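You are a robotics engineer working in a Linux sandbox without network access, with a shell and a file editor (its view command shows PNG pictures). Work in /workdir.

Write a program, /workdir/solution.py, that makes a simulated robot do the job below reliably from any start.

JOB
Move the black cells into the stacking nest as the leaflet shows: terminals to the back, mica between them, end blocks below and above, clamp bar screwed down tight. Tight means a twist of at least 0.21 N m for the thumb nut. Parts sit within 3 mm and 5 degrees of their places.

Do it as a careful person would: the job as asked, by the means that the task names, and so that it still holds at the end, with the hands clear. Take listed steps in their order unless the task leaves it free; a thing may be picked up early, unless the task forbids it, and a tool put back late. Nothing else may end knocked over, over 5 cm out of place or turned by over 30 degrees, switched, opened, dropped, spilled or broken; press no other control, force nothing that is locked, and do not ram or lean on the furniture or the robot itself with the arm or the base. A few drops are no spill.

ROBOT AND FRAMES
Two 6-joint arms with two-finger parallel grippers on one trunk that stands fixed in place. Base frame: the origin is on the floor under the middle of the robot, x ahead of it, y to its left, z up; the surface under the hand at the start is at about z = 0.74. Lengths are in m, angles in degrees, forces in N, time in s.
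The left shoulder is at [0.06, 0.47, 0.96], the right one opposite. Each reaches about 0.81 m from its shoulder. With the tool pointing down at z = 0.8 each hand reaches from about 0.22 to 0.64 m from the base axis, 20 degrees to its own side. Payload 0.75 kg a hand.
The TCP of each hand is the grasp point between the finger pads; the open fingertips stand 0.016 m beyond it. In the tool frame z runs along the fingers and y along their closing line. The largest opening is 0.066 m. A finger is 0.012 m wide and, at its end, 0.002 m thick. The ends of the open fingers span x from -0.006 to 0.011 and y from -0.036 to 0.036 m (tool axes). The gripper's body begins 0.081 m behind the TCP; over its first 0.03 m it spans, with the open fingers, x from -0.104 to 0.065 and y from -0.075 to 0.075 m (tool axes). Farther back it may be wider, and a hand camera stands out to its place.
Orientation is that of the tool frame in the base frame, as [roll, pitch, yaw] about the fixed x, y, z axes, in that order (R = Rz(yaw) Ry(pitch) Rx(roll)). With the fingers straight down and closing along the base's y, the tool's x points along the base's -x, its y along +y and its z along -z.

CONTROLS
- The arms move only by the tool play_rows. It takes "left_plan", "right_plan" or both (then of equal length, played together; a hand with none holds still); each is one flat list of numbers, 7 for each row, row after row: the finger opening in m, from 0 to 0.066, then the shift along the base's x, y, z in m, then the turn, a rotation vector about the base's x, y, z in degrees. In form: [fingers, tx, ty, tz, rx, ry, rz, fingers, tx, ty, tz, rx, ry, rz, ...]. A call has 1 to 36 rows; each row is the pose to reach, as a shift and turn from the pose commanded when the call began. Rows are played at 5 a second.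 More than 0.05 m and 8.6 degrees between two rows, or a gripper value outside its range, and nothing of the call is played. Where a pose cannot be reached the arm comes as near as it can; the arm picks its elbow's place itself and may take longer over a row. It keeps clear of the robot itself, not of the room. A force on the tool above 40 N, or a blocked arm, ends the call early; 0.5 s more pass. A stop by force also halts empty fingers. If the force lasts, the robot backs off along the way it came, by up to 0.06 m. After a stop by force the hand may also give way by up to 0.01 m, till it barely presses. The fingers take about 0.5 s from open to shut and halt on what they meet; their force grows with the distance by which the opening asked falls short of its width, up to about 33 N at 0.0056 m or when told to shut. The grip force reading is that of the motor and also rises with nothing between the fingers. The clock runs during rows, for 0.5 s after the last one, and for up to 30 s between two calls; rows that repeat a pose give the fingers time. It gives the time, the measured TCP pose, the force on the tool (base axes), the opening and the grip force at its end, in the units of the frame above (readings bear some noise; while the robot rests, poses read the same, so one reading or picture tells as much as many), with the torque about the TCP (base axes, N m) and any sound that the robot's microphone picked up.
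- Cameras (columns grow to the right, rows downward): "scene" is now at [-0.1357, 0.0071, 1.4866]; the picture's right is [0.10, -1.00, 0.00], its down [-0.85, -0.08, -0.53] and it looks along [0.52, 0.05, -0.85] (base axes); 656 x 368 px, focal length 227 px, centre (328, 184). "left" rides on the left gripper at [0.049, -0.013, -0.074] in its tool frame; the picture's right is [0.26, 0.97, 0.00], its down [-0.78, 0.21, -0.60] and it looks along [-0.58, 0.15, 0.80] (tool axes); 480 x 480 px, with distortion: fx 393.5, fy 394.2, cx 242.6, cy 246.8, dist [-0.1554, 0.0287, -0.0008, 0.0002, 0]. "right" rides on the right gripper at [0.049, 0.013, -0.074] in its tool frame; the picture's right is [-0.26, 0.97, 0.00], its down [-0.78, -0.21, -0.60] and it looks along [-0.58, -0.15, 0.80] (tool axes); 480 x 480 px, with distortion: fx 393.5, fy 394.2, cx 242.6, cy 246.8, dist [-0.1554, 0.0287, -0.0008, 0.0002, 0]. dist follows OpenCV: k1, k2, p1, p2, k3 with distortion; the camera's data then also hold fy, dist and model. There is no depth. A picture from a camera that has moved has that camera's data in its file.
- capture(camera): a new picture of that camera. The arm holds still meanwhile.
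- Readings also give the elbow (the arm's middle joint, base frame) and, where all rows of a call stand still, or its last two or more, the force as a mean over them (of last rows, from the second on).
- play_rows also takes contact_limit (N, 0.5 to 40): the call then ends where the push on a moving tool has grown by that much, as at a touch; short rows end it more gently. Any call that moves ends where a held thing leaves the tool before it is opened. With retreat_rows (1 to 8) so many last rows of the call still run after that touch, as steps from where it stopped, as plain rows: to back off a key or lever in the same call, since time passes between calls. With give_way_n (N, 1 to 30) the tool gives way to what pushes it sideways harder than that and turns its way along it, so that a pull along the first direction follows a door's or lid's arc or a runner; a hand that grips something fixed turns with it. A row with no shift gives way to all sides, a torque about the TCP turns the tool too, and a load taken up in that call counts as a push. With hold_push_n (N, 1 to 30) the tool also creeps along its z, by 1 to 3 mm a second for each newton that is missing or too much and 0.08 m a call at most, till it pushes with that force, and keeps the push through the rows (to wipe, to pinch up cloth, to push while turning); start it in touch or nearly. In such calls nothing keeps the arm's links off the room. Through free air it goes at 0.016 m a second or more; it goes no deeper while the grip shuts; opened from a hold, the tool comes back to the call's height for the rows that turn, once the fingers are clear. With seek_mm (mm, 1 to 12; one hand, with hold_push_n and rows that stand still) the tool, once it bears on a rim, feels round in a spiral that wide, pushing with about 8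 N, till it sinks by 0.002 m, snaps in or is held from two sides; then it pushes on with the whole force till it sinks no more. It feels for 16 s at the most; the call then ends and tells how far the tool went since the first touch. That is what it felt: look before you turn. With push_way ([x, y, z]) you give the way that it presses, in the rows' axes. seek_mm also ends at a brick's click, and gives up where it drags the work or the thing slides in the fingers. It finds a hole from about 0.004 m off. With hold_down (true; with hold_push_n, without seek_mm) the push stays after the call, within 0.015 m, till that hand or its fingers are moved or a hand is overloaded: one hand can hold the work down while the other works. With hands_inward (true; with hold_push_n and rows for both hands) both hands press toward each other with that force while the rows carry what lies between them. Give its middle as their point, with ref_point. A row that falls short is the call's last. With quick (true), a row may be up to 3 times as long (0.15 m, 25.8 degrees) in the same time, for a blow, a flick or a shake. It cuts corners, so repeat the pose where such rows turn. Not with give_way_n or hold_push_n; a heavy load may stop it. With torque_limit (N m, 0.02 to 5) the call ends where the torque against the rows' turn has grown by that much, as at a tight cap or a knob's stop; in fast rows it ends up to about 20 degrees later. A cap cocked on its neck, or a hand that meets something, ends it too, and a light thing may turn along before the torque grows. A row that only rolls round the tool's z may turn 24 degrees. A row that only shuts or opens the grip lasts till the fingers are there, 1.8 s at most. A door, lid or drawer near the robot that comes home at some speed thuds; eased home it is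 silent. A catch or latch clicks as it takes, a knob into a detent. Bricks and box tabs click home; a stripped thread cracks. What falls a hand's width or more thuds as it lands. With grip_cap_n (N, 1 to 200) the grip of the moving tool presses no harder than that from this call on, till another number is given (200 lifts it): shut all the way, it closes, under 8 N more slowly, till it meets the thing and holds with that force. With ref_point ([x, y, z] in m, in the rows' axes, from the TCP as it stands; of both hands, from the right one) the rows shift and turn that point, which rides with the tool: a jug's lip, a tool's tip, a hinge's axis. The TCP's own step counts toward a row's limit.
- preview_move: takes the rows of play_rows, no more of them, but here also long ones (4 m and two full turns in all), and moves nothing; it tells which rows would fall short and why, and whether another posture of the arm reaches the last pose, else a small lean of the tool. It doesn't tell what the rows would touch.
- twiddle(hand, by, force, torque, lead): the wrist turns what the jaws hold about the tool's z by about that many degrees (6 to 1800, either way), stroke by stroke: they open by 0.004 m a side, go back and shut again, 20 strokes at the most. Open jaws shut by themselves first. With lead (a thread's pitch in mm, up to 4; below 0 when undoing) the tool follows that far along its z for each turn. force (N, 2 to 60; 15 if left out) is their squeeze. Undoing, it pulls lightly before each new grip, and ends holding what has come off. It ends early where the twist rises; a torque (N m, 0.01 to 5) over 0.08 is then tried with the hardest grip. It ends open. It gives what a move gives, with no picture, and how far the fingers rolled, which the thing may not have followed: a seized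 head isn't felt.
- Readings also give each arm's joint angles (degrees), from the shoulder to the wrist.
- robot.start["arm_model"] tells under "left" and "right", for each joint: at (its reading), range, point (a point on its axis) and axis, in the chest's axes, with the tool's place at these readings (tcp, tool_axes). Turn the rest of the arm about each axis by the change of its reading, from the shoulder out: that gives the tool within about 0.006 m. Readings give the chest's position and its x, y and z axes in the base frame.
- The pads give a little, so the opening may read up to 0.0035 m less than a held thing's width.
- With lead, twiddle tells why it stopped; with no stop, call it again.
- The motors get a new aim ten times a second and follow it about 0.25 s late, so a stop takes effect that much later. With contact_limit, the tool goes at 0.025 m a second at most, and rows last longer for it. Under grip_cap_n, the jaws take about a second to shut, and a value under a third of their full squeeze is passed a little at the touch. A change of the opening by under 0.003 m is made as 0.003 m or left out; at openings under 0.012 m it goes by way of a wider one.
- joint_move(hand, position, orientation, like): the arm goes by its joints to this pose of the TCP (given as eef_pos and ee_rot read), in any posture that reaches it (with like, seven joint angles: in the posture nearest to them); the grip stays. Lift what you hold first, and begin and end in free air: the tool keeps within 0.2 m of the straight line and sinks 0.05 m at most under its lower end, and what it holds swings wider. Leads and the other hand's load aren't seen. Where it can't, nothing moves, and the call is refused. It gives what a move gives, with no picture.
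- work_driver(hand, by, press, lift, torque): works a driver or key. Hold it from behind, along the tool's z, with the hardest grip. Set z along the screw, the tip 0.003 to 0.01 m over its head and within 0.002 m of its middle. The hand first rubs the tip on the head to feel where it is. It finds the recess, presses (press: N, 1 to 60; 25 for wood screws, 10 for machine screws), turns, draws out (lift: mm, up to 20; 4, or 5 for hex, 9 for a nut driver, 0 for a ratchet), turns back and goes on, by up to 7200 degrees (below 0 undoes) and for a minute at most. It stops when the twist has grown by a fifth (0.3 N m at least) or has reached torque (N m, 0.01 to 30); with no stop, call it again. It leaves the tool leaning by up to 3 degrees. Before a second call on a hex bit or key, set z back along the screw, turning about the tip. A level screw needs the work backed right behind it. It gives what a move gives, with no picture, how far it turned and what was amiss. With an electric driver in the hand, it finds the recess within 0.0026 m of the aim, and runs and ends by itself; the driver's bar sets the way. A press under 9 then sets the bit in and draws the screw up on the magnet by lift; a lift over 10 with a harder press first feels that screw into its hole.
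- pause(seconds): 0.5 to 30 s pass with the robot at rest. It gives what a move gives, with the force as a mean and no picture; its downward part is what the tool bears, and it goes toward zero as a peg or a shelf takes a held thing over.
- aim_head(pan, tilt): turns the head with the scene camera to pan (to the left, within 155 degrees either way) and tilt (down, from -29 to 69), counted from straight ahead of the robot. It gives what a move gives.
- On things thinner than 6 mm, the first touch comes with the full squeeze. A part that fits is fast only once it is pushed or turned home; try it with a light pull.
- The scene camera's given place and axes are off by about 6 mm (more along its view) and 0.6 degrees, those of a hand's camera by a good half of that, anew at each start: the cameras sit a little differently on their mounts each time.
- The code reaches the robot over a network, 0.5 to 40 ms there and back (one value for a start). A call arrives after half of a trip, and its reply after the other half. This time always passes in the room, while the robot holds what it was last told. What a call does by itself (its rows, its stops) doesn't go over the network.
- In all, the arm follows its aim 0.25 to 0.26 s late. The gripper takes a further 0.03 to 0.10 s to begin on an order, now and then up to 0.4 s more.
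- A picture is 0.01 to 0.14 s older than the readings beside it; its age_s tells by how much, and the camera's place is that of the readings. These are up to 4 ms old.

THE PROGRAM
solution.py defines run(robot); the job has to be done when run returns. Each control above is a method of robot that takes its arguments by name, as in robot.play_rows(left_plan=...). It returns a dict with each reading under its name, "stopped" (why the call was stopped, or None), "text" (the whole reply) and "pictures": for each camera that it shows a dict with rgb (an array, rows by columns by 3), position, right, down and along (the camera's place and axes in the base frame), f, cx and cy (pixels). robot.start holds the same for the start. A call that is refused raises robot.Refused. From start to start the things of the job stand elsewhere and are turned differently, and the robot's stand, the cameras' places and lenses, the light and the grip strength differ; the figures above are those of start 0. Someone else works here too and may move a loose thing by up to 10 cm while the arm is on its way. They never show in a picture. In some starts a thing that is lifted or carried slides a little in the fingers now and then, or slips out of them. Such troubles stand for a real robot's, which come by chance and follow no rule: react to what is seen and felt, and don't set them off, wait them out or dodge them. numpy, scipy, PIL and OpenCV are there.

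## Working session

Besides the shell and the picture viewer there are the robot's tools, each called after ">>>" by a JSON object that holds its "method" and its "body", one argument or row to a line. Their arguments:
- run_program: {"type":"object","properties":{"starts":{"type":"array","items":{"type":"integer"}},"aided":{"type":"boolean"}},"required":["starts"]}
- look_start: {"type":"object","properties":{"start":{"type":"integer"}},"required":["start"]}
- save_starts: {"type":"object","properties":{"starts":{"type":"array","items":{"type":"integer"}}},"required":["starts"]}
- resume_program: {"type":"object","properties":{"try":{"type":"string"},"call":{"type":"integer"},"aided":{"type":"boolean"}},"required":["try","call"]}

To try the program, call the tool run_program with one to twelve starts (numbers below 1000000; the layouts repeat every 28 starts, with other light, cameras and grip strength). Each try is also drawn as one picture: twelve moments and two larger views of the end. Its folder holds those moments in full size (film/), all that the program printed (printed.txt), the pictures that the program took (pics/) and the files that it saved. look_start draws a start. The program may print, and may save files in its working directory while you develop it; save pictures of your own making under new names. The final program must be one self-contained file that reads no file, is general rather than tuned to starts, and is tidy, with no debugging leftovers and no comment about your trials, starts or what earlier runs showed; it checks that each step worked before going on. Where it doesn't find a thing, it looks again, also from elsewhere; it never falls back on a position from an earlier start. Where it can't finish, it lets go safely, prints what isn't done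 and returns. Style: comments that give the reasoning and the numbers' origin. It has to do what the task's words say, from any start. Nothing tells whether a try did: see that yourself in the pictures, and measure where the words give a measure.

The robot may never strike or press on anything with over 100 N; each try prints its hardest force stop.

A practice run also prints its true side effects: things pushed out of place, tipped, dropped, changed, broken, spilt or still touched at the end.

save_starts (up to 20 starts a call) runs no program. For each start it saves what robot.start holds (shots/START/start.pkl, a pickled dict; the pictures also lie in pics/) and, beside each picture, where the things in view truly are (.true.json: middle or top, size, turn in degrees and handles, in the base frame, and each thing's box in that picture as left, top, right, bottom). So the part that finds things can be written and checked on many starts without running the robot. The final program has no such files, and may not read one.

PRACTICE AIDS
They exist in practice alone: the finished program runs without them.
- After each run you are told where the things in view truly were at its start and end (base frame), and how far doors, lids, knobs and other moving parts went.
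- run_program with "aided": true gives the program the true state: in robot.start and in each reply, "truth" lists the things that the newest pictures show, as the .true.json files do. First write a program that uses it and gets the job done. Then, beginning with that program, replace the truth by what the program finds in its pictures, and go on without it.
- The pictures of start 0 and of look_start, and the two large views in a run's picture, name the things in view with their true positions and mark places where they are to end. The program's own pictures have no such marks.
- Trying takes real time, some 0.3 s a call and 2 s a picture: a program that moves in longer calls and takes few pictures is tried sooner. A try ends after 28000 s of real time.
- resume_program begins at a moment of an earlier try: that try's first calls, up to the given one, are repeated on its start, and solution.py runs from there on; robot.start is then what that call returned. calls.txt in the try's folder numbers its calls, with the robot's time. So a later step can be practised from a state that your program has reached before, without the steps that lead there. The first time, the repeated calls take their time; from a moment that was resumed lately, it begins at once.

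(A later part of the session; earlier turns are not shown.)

>>> {"method": "run_program", "body": {
  "starts": [57,73,70,79,59,62,69,82]
}}

```text
start 57: the program ran to its end; ended at 2164 s after 886 calls; force stops 0; side effects: none; picture: runs/030_start57/film.png
truly, at the start (base frame, m): end block middle [0.377, -0.215, 0.756], turned -94.0 degrees; black cell middle [0.435, 0.207, 0.763], turned -90.0 degrees; mica strip middle [0.382, -0.388, 0.751], turned -87.0 degrees; black cell middle [0.521, 0.207, 0.763], turned 90.0 degrees; mica strip middle [0.478, -0.215, 0.751], turned -92.0 degrees; black cell middle [0.615, 0.207, 0.763], turned -90.0 degrees; mica strip middle [0.465, -0.385, 0.751], turned -98.0 degrees; black cell middle [0.435, 0.38, 0.763], turned -90.0 degrees; mica strip middle [0.559, -0.217, 0.751], turned -88.0 degrees; black cell middle [0.525, 0.38, 0.763], turned -90.0 degrees; mica strip middle [0.593, -0.387, 0.751], turned -98.0 degrees; black cell middle [0.611, 0.38, 0.763], turned 90.0 degrees; end block middle [0.637, -0.216, 0.756], turned -90.0 degrees; clamp bar middle [0.423, 0.0, 0.746], turned -90.0 degrees; thumb nut middle [0.367, -0.039, 0.749], turned 15.0 degrees; thumb nut middle [0.355, 0.158, 0.749], turned 130.0 degrees
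truly, at the end (base frame, m): end block middle [0.53, 0.0, 0.768], turned -90.0 degrees; black cell middle [0.532, 0.0, 0.781], turned -90.0 degrees; black cell middle [0.532, 0.0, 0.848], turned -90.0 degrees; mica strip middle [0.529, 0.001, 0.806], turned -90.0 degrees; black cell middle [0.532, -0.001, 0.831], turned -90.0 degrees; black cell middle [0.532, -0.001, 0.798], turned -90.0 degrees; mica strip middle [0.529, 0.0, 0.823], turned -90.0 degrees; black cell middle [0.532, 0.0, 0.814], turned -90.0 degrees; mica strip middle [0.529, 0.0, 0.857], turned -90.0 degrees; black cell middle [0.532, -0.001, 0.865], turned -90.0 degrees; end block middle [0.529, -0.001, 0.878], turned -90.0 degrees; clamp bar middle [0.53, -0.001, 0.891], turned -90.0 degrees; thumb nut middle [0.367, -0.039, 0.749], turned 15.0 degrees; thumb nut middle [0.53, 0.097, 0.906], turned -137.0 degrees; blue cell middle [0.445, -0.71, 0.797], turned 90.0 degrees; blue cell middle [0.445, -0.795, 0.797], turned -90.0 degrees
ol; the commanded pose is now the measured one
    STOP F[4.5, 0.4, 1.4] T[0.0, 0.09, -0.01] 
Trouble: the left arm was stopped on its way: it fell short
      head cell [1.9, 0.6, 40.3, 0.1, -3.1, -0.2] 13 15
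      head cell [1.3, -0.7, 56.7, 0.6, -3.2, 0.2] 0 0
      head cell [0.6, 0.1, 74.6, 0.3, -3.3, 0.1] 0 0
      head cell [0.2, -0.1, 90.0, 0.3, -2.2, 0.1] 0 0
      head cell [0.7, -0.2, 107.8, -0.3, -2.8, -0.3] 0 0
      head cell [0.1, -0.4, 124.4, 0.3, -3.9, -0.2] 0 0
      head mica [0.8, -0.1, 50.1, 0.6, -0.2, 180.0] 0 0
      head mica [-0.2, 0.1, 66.5, -0.6, -0.1, 180.0] 0 0
      head mica [-0.9, -0.1, 99.5, 0.0, 0.0, -180.0] 0 0
      head mica [-1.1, -0.4, 116.7, -0.0, 0.4, -179.9] 0 0
      head mica [-0.4, 0.1, 83.5, 0.5, 0.2, 0.3] 0 0
      head block [0.1, 0.6, 27.3, 0.2, -0.0, -179.7] 0 0
      head block [-0.6, -3.8, 135.3, 0.6, -1.0, 0.1] 2 16
      head bar [0.1, -1.7, 149.4, -0.1, -1.7, -0.2] 57 59
      head nut [-0.0, 96.6, 164.4, 0.0, 0.0, -162.5] 14 16
      head nut [-164.3, -38.2, 9.2, -0.2, 0.2, -1.4] 20 20
  look220 c861 scene fix 478/509 d=[ 0.6  1.  -4.2 -0.1 -0.2  0. ]
  look221 c863 left fix 380/442 d=[ 0.1 -0.5  0.1 -0.1 -0.2 -0.2] | 18/18 d=[ 1.3 -0.3  0.1 -0.1  0.  -0.1]
  look222 c866 right fix 470/562 d=[-0. -0.  0.  0.  0.  0.] | 20/20 d=[ 0.1  0.1  0.2 -0.2  0.1  0. ]
    missing []
CHECKPOINT 14 call 866 t=2113.6,2118.5 cpu=480
  look223 c869 left fix 376/445 d=[-0.1  0.1  0.2  0.  -0.  -0. ] | 17/17 d=[-0.5  0.2 -0.1 -0.  -0.  -0.1]
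  look224 c871 left fix 499/523 d=[-0.4  0.4  0.2 -0.   0.1 -0. ] | 56/58 d=[-0.8  0.1  1.3  0.2  0.2 -0.2]
    take nut left lean-18.0 tilt0.0 yaw0.0 x-0.0 al0.0 d-0.0 off [ 0.4  0.6 28.4  0.3  0.1  0.2]
  look225 c875 left fix 465/493 d=[ 0.2  0.1 -0.2  0.   0.   0.1] | 56/57 d=[ 0.  -0.1  0.2  0.1  0.1  0. ]
    take nut left lean-18.0 tilt0.0 yaw0.0 x-0.0 al0.0 d-0.0 off [ 0.3  0.3 18.5  0.1  0.2  0.1]
    at grip [-0.1 -0.5  1.3 -0.1 -0.   0.4] touch False F[1.1, -0.5, -1.9] T[-0.04, -0.08, -0.01] 
    opening 0.0288 25.5
    STOP F[0.3, -0.6, -2.4] T[-0.07, -0.03, 0.03] stopped in row 5 (left hand): the held thing left the tool; the commanded pose is now the measured one
Trouble: stopped while lifting the nut: stopped in row 5 (left hand): the held thing left the tool; the commanded pose is now the measured one
    STOP F[3.0, 0.3, 0.3] T[0.02, 0.06, 0.0] 
Trouble: the left arm was stopped on its way: it fell short
Not done: the nuts aren't both tight. A nut isn't in place.

start 73: the program ran to its end; ended at 1872 s after 774 calls; force stops 0; side effects: none; picture: runs/030_start73/film.png
truly, at the start (base frame, m): end block middle [0.376, -0.217, 0.756], turned -80.0 degrees; black cell middle [0.435, 0.207, 0.763], turned -90.0 degrees; mica strip middle [0.39, -0.385, 0.751], turned -89.0 degrees; black cell middle [0.521, 0.207, 0.763], turned 90.0 degrees; mica strip middle [0.478, -0.211, 0.751], turned -85.0 degrees; black cell middle [0.615, 0.207, 0.763], turned -90.0 degrees; mica strip middle [0.476, -0.389, 0.751], turned -90.0 degrees; black cell middle [0.435, 0.38, 0.763], turned -90.0 degrees; mica strip middle [0.56, -0.21, 0.751], turned -90.0 degrees; black cell middle [0.525, 0.38, 0.763], turned -90.0 degrees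; mica strip middle [0.567, -0.379, 0.751], turned -88.0 degrees; black cell middle [0.611, 0.38, 0.763], turned 90.0 degrees; end block middle [0.637, -0.208, 0.756], turned -93.0 degrees; clamp bar middle [0.4, -0.006, 0.746], turned -86.0 degrees; thumb nut middle [0.64, -0.076, 0.749], turned 153.0 degrees; thumb nut middle [0.355, 0.178, 0.749], turned 72.0 degrees
truly, at the end (base frame, m): end block middle [0.53, 0.0, 0.768], turned -90.0 degrees; black cell middle [0.532, 0.0, 0.798], turned -90.0 degrees; mica strip middle [0.531, -0.001, 0.806], turned 90.0 degrees; black cell middle [0.533, 0.0, 0.865], turned -90.0 degrees; mica strip middle [0.53, 0.0, 0.823], turned 90.0 degrees; black cell middle [0.533, 0.0, 0.781], turned -90.0 degrees; mica strip middle [0.53, -0.001, 0.84], turned 90.0 degrees; black cell middle [0.532, 0.0, 0.814], turned -90.0 degrees; mica strip middle [0.53, -0.001, 0.857], turned -90.0 degrees; black cell middle [0.532, 0.0, 0.831], turned -90.0 degrees; mica strip middle [0.53, 0.0, 0.789], turned 90.0 degrees; black cell middle [0.532, -0.001, 0.848], turned -90.0 degrees; end block middle [0.529, -0.001, 0.878], turned -90.0 degrees; clamp bar middle [0.53, 0.0, 0.891], turned -89.0 degrees; thumb nut middle [0.53, -0.097, 0.906], turned -21.0 degrees; thumb nut middle [0.53, 0.097, 0.906], turned 170.0 degrees
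, 0.05, 0.09]  [-0.4  0.9  0.3  0.4 -0.   0.5]
    stroke 2 F[-3.7, -4.6, -0.8] T[0.05, 0.03, 0.07]  [0.5 0.6 1.9 0.3 0.  0.5]
    stroke 3 F[-2.0, -3.8, -0.2] T[-0.03, 0.18, 0.1]  [-0.3  0.7  1.9  0.4  0.1  0.8]
    stroke 4 F[-5.6, -5.4, 0.5] T[-0.02, -0.16, 0.08]  [-0.3  0.9  1.5  0.5  0.2  0.3]
  look190 c712 right fix 325/342 d=[ 0.3  0.1  0.2  0.  -0.   0. ] | 58/67 d=[-0.1 -0.9  0.4 -0.9 -0.4 -1.4]
    nut [-0.1, -97.3, 172.1, -1.7, -0.8, -16.5] 0.8055555555555556
    stroke 5 F[-0.8, -3.4, -2.0] T[-0.06, -0.07, 0.11]  [0.2 1.6 1.6 0.4 0.1 0.6]
    stroke 6 F[-2.0, -3.6, -0.5] T[-0.03, 0.23, 0.08]  [-0.8  1.9  1.5  0.4  0.1  1.1]
    stroke 7 F[-2.9, -4.6, 0.6] T[-0.03, 0.09, 0.1]  [-1.1  2.2  1.2  0.4  0.   0.5]
    stroke 8 F[-3.1, -3.9, -0.1] T[-0.04, 0.11, 0.13]  [-1.2  2.2  1.3  0.3  0.1  0.9]
  look191 c729 right fix 316/338 d=[-0.3  0.1 -0.1  0.   0.1 -0. ] | 67/71 d=[ 0.2 -0.3  0.1  0.   0.2 -0. ]
    nut [0.1, -97.5, 170.4, -1.7, -0.6, -16.5] 0.881578947368421
    stroke 9 F[-4.2, -5.0, -0.6] T[-0.02, 0.0, 0.12]  [-1.   2.4  1.3  0.4  0.2  0.7]
    stroke 10 F[-2.9, -3.9, -0.6] T[-0.08, 0.06, 0.13]  [-1.7  2.8  1.3  0.3  0.2  0.8]
    stroke 11 F[-3.4, -4.0, -0.1] T[-0.09, 0.21, 0.09]  [-1.8  2.6  0.8  0.2  0.1  1.2]
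    stroke 12 F[-2.5, -4.7, 0.5] T[0.01, 0.05, 0.09]  [-2.2  3.   0.8  0.3  0.   0.8]
  look192 c746 right fix 321/339 d=[-0.1 -0.2 -0.3 -0.   0.   0. ] | 66/68 d=[ 0.1  0.2 -0.1  0.2  0.1 -0. ]
    nut [0.1, -97.3, 168.4, -1.6, -0.4, -16.5] 0.9041095890410958
    stroke 13 F[-4.5, -6.3, 1.2] T[-0.02, 0.01, 0.07]  [-1.5  2.3  1.1  0.3  0.3  0.8]
    stroke 14 F[-3.5, -5.5, -0.5] T[0.17, 0.08, 0.06]  [-0.8  1.9  1.7  0.5  0.1  0.2]
    stroke 15 F[-2.8, -4.1, 0.7] T[-0.02, 0.03, 0.11]  [-0.7  1.8  1.   0.5  0.1  1.1]
    STOP F[-0.5, 1.5, 5.8] T[-0.11, 0.05, -0.37] stopped in row 25 (right hand): the torque grew by the amount asked; the commanded pose is now the measured one
    stroke 16 F[-6.7, -7.6, 0.3] T[0.43, -0.18, 0.4]  [-1.3 -0.1  0.5 -0.3  0.5 23. ]
  look193 c764 right fix 315/333 d=[ 0.  -0.   0.1  0.  -0.  -0. ] | 68/71 d=[-0.   0.1  0.1  0.  -0.  -0. ]
    nut [0.1, -97.3, 166.7, -1.5, -0.4, -16.5] 0.8947368421052632
    twists [0.32, 0.24, 0.27, 0.48, 0.43]
  look194 c773 right fix 287/308 d=[ 0.6  0.2  0.3  0.  -0.  -0.1] | 66/66 d=[-0.1  0.3 -0.1  0.2  0.1  0. ]
    nut [-0.0, -97.0, 166.6, -1.4, -0.3, -16.5] 0.9295774647887324
CHECKPOINT 16 call 773 t=1516.8,1865.5 cpu=462
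Done: the stack is built and clamped.

start 70: the program ran to its end; ended at 1882 s after 833 calls; force stops 0; side effects: none; picture: runs/030_start70/film.png
truly, at the start (base frame, m): end block middle [0.403, -0.211, 0.756], turned -88.0 degrees; black cell middle [0.435, 0.207, 0.763], turned -90.0 degrees; mica strip middle [0.379, -0.39, 0.751], turned -88.0 degrees; black cell middle [0.521, 0.207, 0.763], turned 90.0 degrees; mica strip middle [0.487, -0.217, 0.751], turned -93.0 degrees; black cell middle [0.615, 0.207, 0.763], turned -90.0 degrees; mica strip middle [0.475, -0.385, 0.751], turned -90.0 degrees; black cell middle [0.435, 0.38, 0.763], turned -90.0 degrees; mica strip middle [0.56, -0.21, 0.751], turned -90.0 degrees; black cell middle [0.525, 0.38, 0.763], turned -90.0 degrees; mica strip middle [0.573, -0.382, 0.751], turned -91.0 degrees; black cell middle [0.611, 0.38, 0.763], turned 90.0 degrees; end block middle [0.654, -0.239, 0.756], turned -93.0 degrees; clamp bar middle [0.408, 0.005, 0.746], turned -90.0 degrees; thumb nut middle [0.351, -0.004, 0.749], turned 89.0 degrees; thumb nut middle [0.353, 0.155, 0.749], turned -20.0 degrees
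truly, at the end (base frame, m): end block middle [0.53, 0.0, 0.768], turned -90.0 degrees; black cell middle [0.532, 0.0, 0.781], turned -90.0 degrees; black cell middle [0.531, 0.0, 0.865], turned -90.0 degrees; black cell middle [0.532, 0.0, 0.831], turned -90.0 degrees; mica strip middle [0.529, -0.001, 0.856], turned 90.0 degrees; black cell middle [0.532, 0.0, 0.798], turned -90.0 degrees; mica strip middle [0.531, 0.0, 0.823], turned -90.0 degrees; black cell middle [0.531, 0.0, 0.814], turned -90.0 degrees; mica strip middle [0.529, -0.001, 0.806], turned 90.0 degrees; black cell middle [0.532, 0.0, 0.848], turned -90.0 degrees; end block middle [0.53, 0.0, 0.878], turned -90.0 degrees; clamp bar middle [0.529, 0.0, 0.891], turned -90.0 degrees; thumb nut middle [0.53, -0.097, 0.906], turned 33.0 degrees; thumb nut middle [0.53, 0.097, 0.906], turned 69.0 degrees; blue cell middle [0.445, -0.71, 0.797], turned 90.0 degrees; blue cell middle [0.445, -0.795, 0.797], turned -90.0 degrees
0.3, -0.15, 0.09]  [-2.   0.9 -1.7  0.4  0.  -0.5]
    stroke 2 F[-7.4, -8.1, 0.0] T[0.29, -0.17, 0.1]  [-1.6  0.5 -0.8  0.2  0.  -0.5]
    stroke 3 F[-7.2, -7.4, 0.8] T[0.3, -0.09, 0.07]  [-0.8  0.3 -2.2  0.4  0.  -0.7]
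    stroke 4 F[-5.5, -6.4, 0.3] T[0.3, -0.01, 0.09]  [-2.1  1.  -1.4  0.3  0.1 -0.5]
  look197 c770 right fix 307/322 d=[-0.1  0.2 -0.2  0.   0.   0. ] | 65/76 d=[-0.  -0.5  0.1 -0.3  0.   0. ]
    nut [0.0, -97.0, 171.9, -1.3, -0.3, -15.0] 0.8024691358024691
    stroke 5 F[-5.1, -6.1, -0.9] T[0.29, -0.11, 0.07]  [-1.4  1.1 -1.   0.4  0.1 -0.2]
    stroke 6 F[-3.7, -5.1, -0.6] T[0.24, -0.05, 0.13]  [-2.9  1.8 -1.   0.4  0.1 -0. ]
    stroke 7 F[-6.8, -7.5, -0.9] T[0.08, -0.16, 0.07]  [-3.6  2.3 -1.1  0.2  0.   0.1]
    stroke 8 F[-5.5, -5.7, 0.2] T[0.05, -0.06, 0.08]  [-2.6  1.8 -1.6  0.2  0.1  0.3]
  look198 c787 right fix 302/322 d=[ 0.  -0.1 -0.   0.  -0.   0. ] | 65/75 d=[ 0.  -0.4  0.2 -0.2 -0.2 -0. ]
    nut [0.0, -97.4, 170.3, -1.4, -0.5, -15.1] 0.8125
    stroke 9 F[-8.0, -8.3, 0.3] T[0.21, -0.13, 0.1]  [-2.5  2.3 -1.1  0.1  0.2 -0.4]
    stroke 10 F[-8.6, -8.0, -0.4] T[0.27, -0.06, 0.06]  [-3.5  2.8 -0.6  0.2  0.2 -0.3]
    stroke 11 F[-8.7, -7.8, -0.3] T[0.25, -0.23, 0.1]  [-3.2  2.7 -0.9  0.1  0.1 -0.6]
    stroke 12 F[-4.1, -4.6, 0.3] T[0.21, -0.07, 0.08]  [-3.7  2.7  0.   0.2  0.2 -0.3]
  look199 c805 right fix 307/326 d=[-0.1  0.   0.1  0.   0.  -0. ] | 63/78 d=[ 0.2  0.  -0.1  0.2  0.2 -0. ]
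    nut [0.2, -97.4, 168.3, -1.3, -0.3, -15.1] 0.7590361445783133
    stroke 13 F[-4.7, -6.5, -1.4] T[0.24, -0.04, 0.11]  [-2.6  2.   0.4  0.2 -0.1 -0.4]
    stroke 14 F[-7.6, -7.5, 1.3] T[0.24, 0.06, 0.06]  [-4.1  2.7 -0.4  0.1  0.1 -0.5]
    stroke 15 F[-6.3, -7.2, 0.5] T[0.19, 0.03, 0.08]  [-3.7  2.6  0.1  0.2  0.  -0.1]
    STOP F[0.4, 0.2, -4.6] T[-0.07, -0.18, -0.15] stopped in row 10 (right hand): the torque grew by the amount asked; the commanded pose is now the measured one
    stroke 16 F[-5.8, -5.0, 0.5] T[0.06, -0.07, -0.09]  [-0.9 -7.4  0.6 -0.1  0.1 84.5]
  look200 c823 right fix 302/318 d=[-0.2  0.2  0.1  0.   0.   0. ] | 67/77 d=[-0.1  0.1 -0.   0.   0.  -0. ]
    nut [0.1, -97.3, 166.8, -1.3, -0.3, -15.1] 0.8170731707317073
    twists [0.15, 0.13, 0.24, 0.42, 0.55]
  look201 c832 right fix 280/291 d=[ 0.4  0.7  0.7  0.  -0.1 -0.1] | 58/64 d=[-0.   0.4 -0.1  0.   0.1 -0. ]
    nut [0.1, -96.9, 166.6, -1.3, -0.2, -15.1] 0.8405797101449275
CHECKPOINT 16 call 832 t=1516.7,1875.5 cpu=453
Done: the stack is built and clamped.

start 79: the program ran to its end; ended at 1905 s after 906 calls; force stops 0; side effects: none; picture: runs/030_start79/film.png
truly, at the start (base frame, m): end block middle [0.285, -0.31, 0.756], turned -90.0 degrees; black cell middle [0.335, 0.107, 0.763], turned -90.0 degrees; mica strip middle [0.273, -0.517, 0.75], turned -86.0 degrees; black cell middle [0.421, 0.107, 0.763], turned 90.0 degrees; mica strip middle [0.368, -0.306, 0.751], turned -85.0 degrees; black cell middle [0.515, 0.107, 0.763], turned -90.0 degrees; mica strip middle [0.374, -0.487, 0.751], turned -81.0 degrees; black cell middle [0.335, 0.28, 0.763], turned -90.0 degrees; mica strip middle [0.465, -0.312, 0.751], turned -87.0 degrees; black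 cell middle [0.423, 0.281, 0.763], turned -88.0 degrees; mica strip middle [0.46, -0.485, 0.751], turned -89.0 degrees; black cell middle [0.511, 0.28, 0.763], turned 90.0 degrees; end block middle [0.574, -0.299, 0.756], turned -71.0 degrees; clamp bar middle [0.283, -0.108, 0.746], turned -93.0 degrees; thumb nut middle [0.54, -0.086, 0.749], turned -107.0 degrees; thumb nut middle [0.584, -0.165, 0.749], turned 51.0 degrees
truly, at the end (base frame, m): end block middle [0.43, -0.099, 0.768], turned -90.0 degrees; black cell middle [0.433, -0.099, 0.781], turned -90.0 degrees; mica strip middle [0.43, -0.1, 0.857], turned 90.0 degrees; black cell middle [0.432, -0.099, 0.865], turned -90.0 degrees; mica strip middle [0.431, -0.1, 0.789], turned 90.0 degrees; black cell middle [0.433, -0.099, 0.831], turned -90.0 degrees; mica strip middle [0.43, -0.1, 0.806], turned -91.0 degrees; black cell middle [0.432, -0.1, 0.814], turned -90.0 degrees; mica strip middle [0.43, -0.099, 0.84], turned -90.0 degrees; black cell middle [0.432, -0.1, 0.798], turned -89.0 degrees; mica strip middle [0.431, -0.099, 0.823], turned 90.0 degrees; black cell middle [0.432, -0.1, 0.848], turned -90.0 degrees; end block middle [0.431, -0.1, 0.878], turned -90.0 degrees; clamp bar middle [0.43, -0.099, 0.891], turned 90.0 degrees; thumb nut middle [0.43, -0.003, 0.906], turned 137.0 degrees; thumb nut middle [0.43, -0.197, 0.906], turned 23.0 degrees
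-1.8, -0.7] T[-0.03, 0.07, 0.07]  [-0.5 -1.3  0.5 -0.2  0.1  0.4]
  look220 c831 right fix 512/574 d=[-0.4  0.2 -0.2  0.   0.   0. ] | 47/48 d=[-0.   0.   0.1  0.  -0.   0.1]
    nut [0.1, -96.7, 173.3, 0.0, 0.1, 0.1] 0.8867924528301887
    stroke 1 F[3.4, 3.6, 0.3] T[0.01, 0.27, -0.01]  [-1.2  1.2  0.8  0.1  0.1  0.3]
    stroke 2 F[0.8, 0.0, 0.3] T[0.06, -0.01, 0.07]  [-1.   0.4 -0.5 -0.2  0.5  0.4]
    stroke 3 F[0.0, -0.8, 0.7] T[-0.08, 0.06, 0.09]  [-0.9 -1.  -0.  -0.   0.   0.2]
    stroke 4 F[-0.5, -0.3, 0.1] T[-0.07, 0.11, 0.07]  [-0.9  0.2 -0.8 -0.2  0.4  0.4]
  look221 c849 right fix 522/579 d=[ 0.2 -0.1 -0.2 -0.  -0.  -0. ] | 49/49 d=[-0.1 -0.   0.   0.   0.1  0. ]
    nut [-0.0, -96.8, 170.9, 0.0, 0.1, 0.1] 0.9074074074074074
    stroke 5 F[2.5, 3.5, -0.2] T[-0.17, 0.06, 0.03]  [-0.7  1.4  0.3  0.1  0.1  0.2]
    stroke 6 F[3.6, 2.2, 0.2] T[-0.15, 0.29, 0.05]  [-0.8  0.9  0.4  0.2 -0.   0.5]
    stroke 7 F[3.2, 2.1, 0.2] T[-0.05, 0.28, 0.05]  [-0.8  0.7  0.5  0.2  0.3  0.1]
    stroke 8 F[0.2, 0.6, -1.0] T[0.07, 0.1, 0.06]  [-0.6  0.8  0.4 -0.1  0.2  0.1]
  look222 c866 right fix 508/566 d=[ 0.  -0.1  0.1  0.  -0.  -0. ] | 47/47 d=[ 0.   0.  -0.1 -0.  -0.   0. ]
    nut [-0.0, -96.8, 168.3, -0.0, 0.1, 0.1] 0.9038461538461539
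    stroke 9 F[-3.0, -1.3, -0.2] T[0.03, -0.22, 0.07]  [-0.4  0.4  1.  -0.   0.1  0.6]
    stroke 10 F[0.3, 1.2, 0.2] T[-0.06, -0.02, 0.09]  [-0.6  0.1 -0.  -0.   0.3  0.4]
    stroke 11 F[-2.0, -2.3, 0.3] T[0.08, -0.2, 0.14]  [-0.6 -0.5 -0.  -0.1  0.2  0.5]
    stroke 12 F[-16.9, -17.1, 4.7] T[-0.11, 0.03, 0.25]  [  0.5 -19.7   0.3  -2.2   1.6  -0.2]
  look223 c886 right fix 476/531 d=[-0.1  0.  -0.1 -0.   0.   0. ] | 52/58 d=[0.1 0.  0.5 0.  0.  0. ]
    nut [0.1, -96.7, 166.3, -0.0, 0.1, 0.1] 0.8253968253968254
    STOP F[-0.1, -0.2, 0.1] T[0.12, 0.0, -0.12] stopped in row 6 (right hand): the torque grew by the amount asked; the commanded pose is now the measured one
    stroke 13 F[3.0, 0.8, -0.2] T[-0.09, -0.08, 0.02]  [  0.8   8.3   0.1  -0.2   0.1 156.1]
  look224 c894 right fix 499/555 d=[ 0.1  0.1 -0.   0.  -0.  -0. ] | 46/47 d=[-0.1 -0.   0.  -0.1 -0.  -0. ]
    nut [0.1, -96.7, 166.2, -0.1, 0.0, 0.1] 0.8846153846153846
    twists [0.22, 0.19, 0.1, 0.34, 0.37]
  look225 c905 right fix 349/385 d=[ 0.6  0.3 -0.1  0.1 -0.  -0. ] | 59/61 d=[ 0.1 -0.1 -0.   0.  -0.  -0. ]
    nut [0.2, -96.8, 166.2, -0.1, -0.0, 0.1] 0.8939393939393939
CHECKPOINT 16 call 905 t=1291.3,1899.3 cpu=346
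Done: the stack is built and clamped.

start 59: the program ran to its end; ended at 1821 s after 814 calls; force stops 0; side effects: none; picture: runs/030_start59/film.png
truly, at the start (base frame, m): end block middle [0.318, -0.156, 0.756], turned -89.0 degrees; black cell middle [0.385, 0.257, 0.763], turned -90.0 degrees; mica strip middle [0.322, -0.334, 0.751], turned -99.0 degrees; black cell middle [0.471, 0.257, 0.763], turned 90.0 degrees; mica strip middle [0.416, -0.162, 0.751], turned -95.0 degrees; black cell middle [0.565, 0.257, 0.763], turned -90.0 degrees; mica strip middle [0.415, -0.334, 0.751], turned -93.0 degrees; black cell middle [0.385, 0.43, 0.763], turned -90.0 degrees; mica strip middle [0.549, -0.163, 0.751], turned -88.0 degrees; black cell middle [0.475, 0.43, 0.763], turned -90.0 degrees; mica strip middle [0.512, -0.339, 0.751], turned -92.0 degrees; black cell middle [0.561, 0.43, 0.763], turned 90.0 degrees; end block middle [0.67, -0.147, 0.746], turned -89.0 degrees; clamp bar middle [0.373, 0.05, 0.746], turned -90.0 degrees; thumb nut middle [0.581, 0.103, 0.749], turned -37.0 degrees; thumb nut middle [0.296, 0.029, 0.749], turned -49.0 degrees
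truly, at the end (base frame, m): end block middle [0.48, 0.05, 0.768], turned -90.0 degrees; black cell middle [0.481, 0.05, 0.781], turned -90.0 degrees; black cell middle [0.482, 0.049, 0.865], turned -90.0 degrees; mica strip middle [0.479, 0.051, 0.789], turned -90.0 degrees; black cell middle [0.482, 0.051, 0.798], turned -90.0 degrees; black cell middle [0.482, 0.051, 0.831], turned -90.0 degrees; black cell middle [0.481, 0.051, 0.814], turned -90.0 degrees; black cell middle [0.482, 0.051, 0.848], turned -90.0 degrees; end block middle [0.479, 0.049, 0.878], turned -90.0 degrees; clamp bar middle [0.479, 0.05, 0.891], turned 90.0 degrees; thumb nut middle [0.48, -0.047, 0.906], turned -166.0 degrees; thumb nut middle [0.48, 0.147, 0.906], turned -74.0 degrees; blue cell middle [0.395, -0.66, 0.797], turned 90.0 degrees; blue cell middle [0.395, -0.745, 0.797], turned -90.0 degrees; blue cell middle [0.535, -0.66, 0.797], turned -90.0 degrees; blue cell middle [0.535, -0.745, 0.797], turned 90.0 degrees
 -3.8, 0.7] T[0.16, -0.03, 0.1]  [-1.8  1.9  0.5  0.6  0.   0.6]
    stroke 2 F[-2.5, -3.4, 0.7] T[0.09, -0.03, 0.09]  [-1.7  1.7  2.3  0.6 -0.2  0.6]
    stroke 3 F[-4.0, -5.4, 0.3] T[0.08, -0.06, 0.1]  [-1.8  2.2  2.1  0.5 -0.1  0.6]
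    stroke 4 F[-2.8, -4.6, 0.9] T[0.14, -0.05, 0.11]  [-1.2  2.1  2.6  0.6 -0.1  0.3]
  look202 c749 right fix 409/437 d=[-0.2 -0.1  0.1  0.   0.   0. ] | 58/65 d=[ 0.1 -0.   0.   0.1 -0.  -0. ]
    nut [-0.1, -96.5, 171.4, -0.6, -0.1, -0.0] 0.8285714285714286
    stroke 5 F[-4.6, -6.8, 1.2] T[0.12, -0.14, 0.07]  [-1.5  2.1  1.7  0.5 -0.   0.1]
    stroke 6 F[-5.4, -5.5, 1.5] T[0.13, -0.08, 0.07]  [-1.5  2.   1.9  0.6 -0.1 -0. ]
    stroke 7 F[-5.2, -5.4, 0.9] T[0.07, 0.03, 0.07]  [-1.7  2.   1.4  0.5  0.1  0.5]
    stroke 8 F[-4.9, -5.9, 0.8] T[0.15, -0.01, 0.09]  [-1.5  1.9  2.3  0.5 -0.   0.5]
  look203 c766 right fix 423/439 d=[ 0.  -0.1  0.   0.  -0.   0. ] | 56/65 d=[ 0.1 -0.  -0.1 -0.   0.   0. ]
    nut [-0.0, -96.5, 169.5, -0.6, -0.1, 0.0] 0.8
    stroke 9 F[-6.7, -7.4, 2.3] T[0.16, -0.01, 0.07]  [-1.3  1.9  2.   0.3  0.   0.2]
    stroke 10 F[-4.2, -5.9, 1.5] T[0.14, -0.04, 0.03]  [ 0.2  1.3  1.4  0.4 -0.1  0.5]
    stroke 11 F[-3.6, -4.5, 0.8] T[0.13, 0.16, 0.08]  [-0.9  1.5  1.8  0.3 -0.2  0.4]
    stroke 12 F[-5.4, -6.7, 0.8] T[0.18, -0.16, 0.03]  [-1.1  1.6  2.   0.6 -0.2 -0.1]
  look204 c786 right fix 412/429 d=[ 0.3  0.  -0.1  0.  -0.  -0. ] | 57/66 d=[-0.1 -0.  -0.1  0.   0.  -0. ]
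    nut [-0.1, -96.5, 167.6, -0.6, -0.0, 0.0] 0.8028169014084507
    stroke 13 F[-2.2, -4.3, 0.5] T[0.13, -0.02, 0.11]  [-0.9  1.8  2.4  0.5 -0.2  0.8]
    stroke 14 F[-2.4, -4.0, 0.1] T[0.08, -0.04, 0.09]  [-0.8  1.7  2.   0.5 -0.1  0.7]
    stroke 15 F[-3.4, -4.8, -0.3] T[0.15, -0.11, 0.1]  [-1.1  1.8  1.9  0.7 -0.2  0.4]
    STOP F[1.0, 1.9, 5.0] T[0.0, -0.03, -0.16] stopped in row 26 (right hand): the torque grew by the amount asked; the commanded pose is now the measured one
    stroke 16 F[-3.6, -6.5, 0.0] T[0.28, -0.17, 0.24]  [-0.8  1.   1.5 -0.6  0.2 12.3]
  look205 c804 right fix 410/438 d=[-0.1  0.1  0.1  0.   0.   0. ] | 58/65 d=[ 0.1 -0.   0.2  0.1 -0.   0. ]
    nut [-0.0, -96.5, 166.0, -0.5, -0.1, 0.1] 0.8285714285714286
    twists [0.26, 0.28, 0.12, 0.37, 0.52]
  look206 c813 right fix 370/390 d=[ 0.1  0.3 -0.3 -0.  -0.  -0. ] | 50/55 d=[ 0.2 -0.  -0.  -0.   0.1  0. ]
    nut [0.2, -96.6, 166.0, -0.6, -0.0, 0.1] 0.8333333333333334
CHECKPOINT 16 call 813 t=1500.3,1814.6 cpu=366
Done: the stack is built and clamped.

start 62: the program ran to its end; ended at 1679 s after 841 calls; force stops 0; side effects: none; picture: runs/030_start62/film.png
truly, at the start (base frame, m): end block middle [0.329, -0.114, 0.756], turned -85.0 degrees; black cell middle [0.385, 0.307, 0.763], turned -90.0 degrees; mica strip middle [0.324, -0.315, 0.75], turned -90.0 degrees; black cell middle [0.471, 0.307, 0.763], turned 90.0 degrees; mica strip middle [0.413, -0.112, 0.751], turned -89.0 degrees; black cell middle [0.565, 0.307, 0.763], turned -90.0 degrees; mica strip middle [0.412, -0.286, 0.751], turned -88.0 degrees; black cell middle [0.382, 0.479, 0.763], turned -88.0 degrees; mica strip middle [0.51, -0.11, 0.751], turned -90.0 degrees; black cell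 middle [0.475, 0.48, 0.763], turned -90.0 degrees; mica strip middle [0.521, -0.282, 0.751], turned -95.0 degrees; black cell middle [0.561, 0.48, 0.763], turned 90.0 degrees; end block middle [0.595, -0.11, 0.756], turned -90.0 degrees; clamp bar middle [0.373, 0.1, 0.746], turned -90.0 degrees; thumb nut middle [0.592, 0.04, 0.749], turned 81.0 degrees; thumb nut middle [0.319, 0.171, 0.749], turned 164.0 degrees
truly, at the end (base frame, m): end block middle [0.479, 0.1, 0.768], turned -90.0 degrees; black cell middle [0.482, 0.1, 0.798], turned -90.0 degrees; mica strip middle [0.48, 0.1, 0.806], turned -90.0 degrees; black cell middle [0.481, 0.101, 0.865], turned -90.0 degrees; mica strip middle [0.48, 0.1, 0.789], turned 90.0 degrees; black cell middle [0.482, 0.101, 0.831], turned -90.0 degrees; mica strip middle [0.481, 0.099, 0.84], turned -90.0 degrees; black cell middle [0.482, 0.101, 0.781], turned -90.0 degrees; mica strip middle [0.481, 0.099, 0.823], turned -90.0 degrees; black cell middle [0.482, 0.1, 0.814], turned -90.0 degrees; mica strip middle [0.481, 0.1, 0.857], turned 90.0 degrees; black cell middle [0.482, 0.099, 0.848], turned -90.0 degrees; end block middle [0.48, 0.1, 0.878], turned -90.0 degrees; clamp bar middle [0.48, 0.1, 0.891], turned -91.0 degrees; thumb nut middle [0.48, 0.003, 0.906], turned 1.0 degrees; thumb nut middle [0.48, 0.197, 0.906], turned 142.0 degrees
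 -0.2 -0.3]
  look192 c777 left fix 105/123 d=[ 0.   0.2 -0.1  0.   0.   0. ] | 24/35 d=[-0.   0.1  0.  -0.1  0.   0. ]
    nut [-0.1, -96.8, 168.6, -0.2, 0.2, -165.0] 0.6
    stroke 17 F[-6.1, 4.3, -0.3] T[0.01, -0.14, 0.09]  [-0.7  0.7 -0.9  0.2 -0.2 -0.1]
    stroke 18 F[-5.9, 3.9, 0.5] T[0.06, 0.0, 0.08]  [-0.5  0.6  0.1  0.3 -0.1  0. ]
    stroke 19 F[-5.6, 4.7, -0.8] T[-0.15, -0.04, 0.09]  [-0.6  0.4 -1.8  0.4 -0.2  0.2]
    stroke 20 F[-6.4, 3.1, 0.1] T[0.06, -0.04, 0.39]  [-0.7 -0.6 -0.5  0.4  0.6  1.5]
  look193 c794 left fix 109/128 d=[ 0.1 -0.  -0.1 -0.   0.  -0. ] | 27/35 d=[-0.   0.   0.2  0.  -0.1  0. ]
    nut [-0.1, -96.7, 167.2, -0.2, 0.3, -164.9] 0.675
    STOP F[-1.7, 2.9, -1.7] T[-0.18, 0.07, -0.22] stopped in row 5 (left hand): the torque grew by the amount asked; the commanded pose is now the measured one
    stroke 21 F[-2.4, 3.0, 0.3] T[0.07, -0.2, 0.11]  [-8.8 -3.3 -0.6  0.4  0.7 89.1]
  look194 c800 left fix 108/126 d=[ 0.  -0.  -0.2  0.   0.  -0. ] | 28/37 d=[-0.1 -0.   0.2  0.1  0.  -0. ]
    nut [-0.2, -96.8, 167.4, -0.3, 0.3, -165.0] 0.6666666666666666
    twists [0.23, 0.13, 0.29, 0.32, 0.25]
    STOP F[-0.7, 2.6, -3.5] T[-0.09, -0.02, -0.09] stopped in row 6 (left hand): the torque grew by the amount asked; the commanded pose is now the measured one
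    stroke 23 F[-0.8, -0.1, 0.5] T[0.07, 0.1, 0.08]  [-9.3 -2.3  0.5  0.3  0.7 84.9]
  look195 c815 left fix 112/131 d=[ 0.  -0.1  0.2 -0.  -0.  -0. ] | 28/37 d=[-0.   0.1  0.2  0.   0.  -0. ]
    nut [-0.2, -96.7, 167.4, -0.4, 0.3, -165.0] 0.6666666666666666
    twists [0.24, 0.14, 0.25, 0.47, 0.22]
  look196 c824 left fix 112/130 d=[-0.   0.1 -0.   0.   0.   0. ] | 28/36 d=[-0.  -0.1  0.1  0.  -0.  -0. ]
    nut [-0.3, -96.8, 167.3, -0.4, 0.3, -165.0] 0.6829268292682927
    STOP F[-0.9, 1.8, -3.9] T[-0.08, 0.0, -0.07] stopped in row 6 (left hand): the torque grew by the amount asked; the commanded pose is now the measured one
    stroke 25 F[-3.3, 2.5, 0.1] T[0.18, -0.17, 0.15]  [-9.4 -2.1  0.1 -0.   1.  83.3]
  look197 c830 left fix 105/124 d=[ 0.2  0.   0.1  0.  -0.  -0. ] | 25/36 d=[-0.  -0.   0.1 -0.  -0.  -0. ]
    nut [-0.3, -96.8, 167.3, -0.4, 0.3, -165.0] 0.6097560975609756
    twists [0.24, 0.13, 0.29, 0.35, 0.46]
  look198 c840 left fix 123/132 d=[-0.3 -0.9  0.3 -0.1  0.   0. ] | 39/58 d=[ 0.2 -0.   0.3  0.3  0.3  0. ]
    nut [-0.0, -96.8, 167.7, -0.8, 0.1, -165.0] 0.6190476190476191
CHECKPOINT 16 call 840 t=1672.2,892.9 cpu=273
Done: the stack is built and clamped.

start 69: the program ran to its end; ended at 1536 s after 715 calls; force stops 0; side effects: none; picture: runs/030_start69/film.png
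truly, at the start (base frame, m): end block middle [0.294, -0.105, 0.756], turned -90.0 degrees; black cell middle [0.335, 0.307, 0.763], turned -90.0 degrees; mica strip middle [0.297, -0.287, 0.751], turned -96.0 degrees; black cell middle [0.421, 0.307, 0.763], turned 90.0 degrees; mica strip middle [0.376, -0.102, 0.751], turned -91.0 degrees; black cell middle [0.515, 0.307, 0.763], turned -90.0 degrees; mica strip middle [0.375, -0.285, 0.751], turned -90.0 degrees; black cell middle [0.335, 0.48, 0.763], turned -90.0 degrees; mica strip middle [0.481, -0.106, 0.751], turned -91.0 degrees; black cell middle [0.425, 0.48, 0.763], turned -90.0 degrees; mica strip middle [0.467, -0.317, 0.75], turned -91.0 degrees; black cell middle [0.511, 0.48, 0.763], turned 90.0 degrees; end block middle [0.595, -0.108, 0.752], turned -85.0 degrees; clamp bar middle [0.323, 0.1, 0.746], turned -90.0 degrees; thumb nut middle [0.261, 0.139, 0.749], turned -12.0 degrees; thumb nut middle [0.27, 0.042, 0.749], turned -98.0 degrees
truly, at the end (base frame, m): end block middle [0.429, 0.101, 0.768], turned -90.0 degrees; black cell middle [0.432, 0.1, 0.781], turned -90.0 degrees; mica strip middle [0.43, 0.099, 0.806], turned 90.0 degrees; black cell middle [0.432, 0.101, 0.848], turned -90.0 degrees; mica strip middle [0.429, 0.101, 0.789], turned 90.0 degrees; black cell middle [0.432, 0.101, 0.831], turned -90.0 degrees; mica strip middle [0.43, 0.1, 0.857], turned -90.0 degrees; black cell middle [0.432, 0.099, 0.814], turned -90.0 degrees; mica strip middle [0.43, 0.1, 0.823], turned 90.0 degrees; black cell middle [0.431, 0.101, 0.798], turned -90.0 degrees; mica strip middle [0.431, 0.099, 0.84], turned -90.0 degrees; black cell middle [0.431, 0.101, 0.865], turned -90.0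 degrees; end block middle [0.43, 0.1, 0.878], turned -90.0 degrees; clamp bar middle [0.429, 0.101, 0.891], turned -90.0 degrees; thumb nut middle [0.43, 0.003, 0.906], turned 102.0 degrees; thumb nut middle [0.43, 0.197, 0.906], turned -161.0 degrees
 3.5, -0.3] T[-0.05, -0.09, 0.09]  [ 1.1  0.2 -2.3 -0.  -0.3  0.3]
    stroke 2 F[-4.6, 3.1, -0.6] T[0.19, -0.05, 0.08]  [ 0.9 -0.  -0.2 -0.1 -0.1  0.6]
    stroke 3 F[-4.1, 3.2, -0.6] T[-0.1, -0.07, 0.08]  [ 0.7 -0.5 -0.2 -0.1 -0.2  0.3]
    stroke 4 F[-4.1, 2.8, -0.4] T[-0.03, -0.11, 0.09]  [ 1.  -0.1 -0.6 -0.1 -0.2  0.7]
  look177 c653 left fix 136/150 d=[-0.1  0.1 -0.1 -0.   0.   0. ] | 44/55 d=[ 0.3 -0.  -0.4 -0.2  0.   0. ]
    nut [0.3, -97.0, 172.4, 0.5, -0.5, 180.0] 0.7333333333333333
    stroke 5 F[-2.8, 1.3, 0.9] T[0.15, 0.11, 0.06]  [ 0.4 -0.6  1.  -0.  -0.   0.3]
    stroke 6 F[-3.9, 2.7, 0.0] T[0.0, -0.12, 0.1]  [-0.  -0.6  0.6 -0.2 -0.2  0.4]
    stroke 7 F[-5.5, 3.0, 0.0] T[-0.07, -0.17, 0.06]  [ 0.4 -0.1  0.8 -0.2 -0.3  0.1]
    stroke 8 F[-4.8, 3.7, -1.5] T[-0.01, -0.16, 0.05]  [ 0.3 -0.2 -0.3 -0.  -0.2 -0.3]
  look178 c670 left fix 146/156 d=[ 0.1 -0.2 -0.1 -0.  -0.  -0.1] | 58/58 d=[ 0.   0.1 -0.1  0.1  0.1 -0. ]
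    nut [0.3, -96.9, 170.5, 0.5, -0.6, 180.0] 0.9206349206349206
    stroke 9 F[-3.8, 2.4, 0.4] T[-0.01, -0.1, 0.1]  [ 0.3 -0.6  1.  -0.2 -0.2  0.3]
    stroke 10 F[-6.5, 6.0, -0.9] T[-0.11, -0.19, 0.11]  [ 0.8 -0.5  2.   0.  -0.2 -0.4]
    stroke 11 F[-4.0, 2.9, 0.3] T[-0.08, -0.06, 0.12]  [ 0.1 -1.1  0.3 -0.1 -0.3  0.2]
    stroke 12 F[-4.7, 3.2, 0.0] T[-0.16, -0.13, 0.06]  [ 0.2 -0.8  1.9 -0.2 -0.3  0.2]
  look179 c687 left fix 146/160 d=[ 0.2  0.2  0.1  0.1 -0.  -0. ] | 46/59 d=[ 0.2  0.  -0.2 -0.1  0.  -0. ]
    nut [0.5, -96.8, 168.4, 0.5, -0.6, 180.0] 0.71875
    stroke 13 F[-6.3, 5.5, -0.3] T[-0.12, -0.25, 0.09]  [ 0.6 -0.6  1.2  0.1 -0.2 -0.5]
    stroke 14 F[-3.2, 2.2, -0.5] T[-0.02, -0.08, 0.09]  [ 0.2 -1.1  0.6 -0.1 -0.2  0.1]
    stroke 15 F[-5.4, 4.4, 0.0] T[-0.02, -0.11, 0.07]  [ 0.6 -0.1  0.4 -0.1 -0.2 -0.1]
    STOP F[2.3, -1.0, 5.4] T[0.16, 0.28, -0.54] stopped in row 23 (left hand): the torque grew by the amount asked; the commanded pose is now the measured one
    stroke 16 F[-4.7, 3.5, 0.2] T[-0.04, -0.16, 0.1]  [-1.8 -0.3  0.5  0.2 -0.1 30.6]
  look180 c705 left fix 149/162 d=[ 0.1 -0.1  0.1 -0.  -0.  -0. ] | 46/62 d=[ 0.1  0.1 -0.  -0.   0.  -0. ]
    nut [0.6, -96.8, 166.7, 0.5, -0.6, 179.9] 0.6865671641791045
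    twists [0.31, 0.29, 0.54, 0.38, 0.33]
  look181 c714 left fix 145/168 d=[-0.2 -0.5 -0.1 -0.  -0.  -0.1] | 67/74 d=[-0.3 -0.2 -0.3  0.1  0.1 -0.1]
    nut [0.3, -97.0, 166.4, 0.4, -0.7, 179.9] 0.8481012658227848
CHECKPOINT 16 call 714 t=1529.7,863.1 cpu=282
Done: the stack is built and clamped.

start 82: the program ran to its end; ended at 1930 s after 844 calls; force stops 1, the hardest at 45 N; side effects: none; picture: runs/030_start82/film.png
truly, at the start (base frame, m): end block middle [0.4, -0.118, 0.756], turned -76.0 degrees; black cell middle [0.435, 0.307, 0.763], turned -90.0 degrees; mica strip middle [0.362, -0.289, 0.751], turned -87.0 degrees; black cell middle [0.521, 0.307, 0.763], turned 90.0 degrees; mica strip middle [0.475, -0.11, 0.751], turned -91.0 degrees; black cell middle [0.615, 0.307, 0.763], turned -90.0 degrees; mica strip middle [0.475, -0.285, 0.751], turned -89.0 degrees; black cell middle [0.435, 0.48, 0.763], turned -90.0 degrees; mica strip middle [0.561, -0.105, 0.751], turned -94.0 degrees; black cell middle [0.525, 0.48, 0.763], turned -90.0 degrees; mica strip middle [0.568, -0.283, 0.751], turned -80.0 degrees; black cell middle [0.611, 0.48, 0.763], turned 90.0 degrees; end block middle [0.643, -0.104, 0.756], turned -94.0 degrees; clamp bar middle [0.416, 0.09, 0.746], turned -87.0 degrees; thumb nut middle [0.355, 0.176, 0.749], turned -144.0 degrees; thumb nut middle [0.649, 0.123, 0.749], turned -93.0 degrees
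truly, at the end (base frame, m): end block middle [0.53, 0.101, 0.768], turned 90.0 degrees; black cell middle [0.531, 0.101, 0.781], turned -90.0 degrees; black cell middle [0.532, 0.101, 0.865], turned -90.0 degrees; mica strip middle [0.53, 0.1, 0.806], turned -90.0 degrees; black cell middle [0.531, 0.101, 0.831], turned -90.0 degrees; mica strip middle [0.53, 0.1, 0.823], turned -90.0 degrees; black cell middle [0.532, 0.101, 0.798], turned -90.0 degrees; mica strip middle [0.531, 0.099, 0.857], turned 90.0 degrees; black cell middle [0.532, 0.101, 0.814], turned -90.0 degrees; mica strip middle [0.53, 0.1, 0.789], turned -90.0 degrees; black cell middle [0.532, 0.101, 0.848], turned -90.0 degrees; end block middle [0.53, 0.101, 0.878], turned -90.0 degrees; clamp bar middle [0.53, 0.099, 0.891], turned -90.0 degrees; thumb nut middle [0.53, 0.197, 0.906], turned 11.0 degrees; thumb nut middle [0.53, 0.003, 0.906], turned -15.0 degrees; blue cell middle [0.445, -0.61, 0.797], turned 90.0 degrees
P F[1.0, -0.8, 0.7] T[-0.02, 0.1, 0.05] stopped in row 4 (right hand): the force on the tool passed its limit at 45 N (the readings are from after the stop); the commanded pose is now the measured one
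Trouble: stopped while going back round a nut: stopped in row 4 (right hand): the force on the tool passed its limit at 45 N (the readings are from after the stop); the commanded pose is now the measured one
      head cell [0.7, -1.2, 41.5, -0.2, 0.3, 0.2] 0 0
      head cell [0.9, 1.2, 57.2, 0.0, -2.7, -0.2] 0 0
      head cell [-0.4, 0.9, 73.4, 0.1, -4.0, -0.1] 0 0
      head cell [-0.4, 0.6, 91.2, 0.2, -4.0, -0.0] 0 0
      head cell [0.1, -0.3, 124.7, -1.0, 2.6, 0.1] 6 17
      head cell [-0.0, 0.6, 108.0, 0.1, -3.9, -0.1] 1 8
      head mica [0.6, -0.3, 116.7, -0.2, 0.3, 0.1] 0 0
      head mica [0.3, -0.3, 100.1, -0.2, 0.1, -0.1] 0 0
      head mica [0.3, -0.5, 83.3, 0.1, 0.0, -0.2] 0 0
      head mica [0.2, 0.5, 49.8, 0.3, 0.2, 0.0] 0 0
      head mica [0.3, -0.3, 66.2, 0.0, -0.1, -0.2] 0 0
      head block [0.4, 0.8, 137.5, -0.7, -0.1, 179.6] 9 12
      head block [-0.0, -0.5, 27.2, -0.3, -0.2, 179.6] 0 0
      head bar [-0.1, -1.3, 151.0, -0.4, 0.1, -0.7] 47 54
      head nut [-0.0, 96.8, 166.9, 0.2, -0.2, -0.1] 17 17
      head nut [-0.3, -99.4, 167.2, 2.4, -1.2, -150.2] 18 18
  look198 c820 scene fix 492/540 d=[-4.5  2.7  5.9 -0.2 -0.3 -0. ]
    missing []
CHECKPOINT 16 call 820 t=1467.8,1877.8 cpu=344
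  look199 c822 right fix 309/323 d=[ 0.1  0.1 -0.1 -0.  -0.  -0. ] | 53/55 d=[-0.2  0.6  0.6 -0.1  0.2 -0.1]
    nut [-0.5, -98.8, 167.7, 2.3, -1.4, -150.3] 0.8833333333333333
  look200 c826 right fix 316/330 d=[-0.2  0.1 -0.1  0.   0.   0. ] | 54/60 d=[-0.   0.1 -0.1  0.   0.5 -0. ]
    nut [-0.6, -98.7, 167.6, 2.1, -1.8, -150.3] 0.8307692307692308
    STOP F[-3.8, -5.6, -0.9] T[0.11, -0.09, 0.06] stopped in row 23 (right hand): the held thing left the tool; the commanded pose is now the measured one
    stroke 0 F[-2.7, -4.7, -0.7] T[0.05, -0.08, 0.09]  [-17.3  12.8  -3.5  -0.1   1.1   1.3]
  look201 c833 right fix 336/364 d=[ 0.2 -0.1 -0.1  0.  -0.  -0. ] | 54/58 d=[-0.  -0.4 -0.   0.2  0.1 -0. ]
    nut [-0.6, -99.0, 167.3, 1.9, -1.8, -150.3] 0.8571428571428571
    twists [0.35, 0.26, 0.4, 0.47, 0.31]
  look202 c843 right fix 161/192 d=[ 0.6 -0.2 -0.6 -0.  -0.2 -0. ] | 38/45 d=[ 0.5  2.5 -1.2  1.5  3.2 -2.6]
    nut [-0.1, -96.5, 166.1, -1.0, -4.0, -152.7] 0.76
CHECKPOINT 16 call 843 t=1467.8,1923.1 cpu=348
Done: the stack is built and clamped.
```

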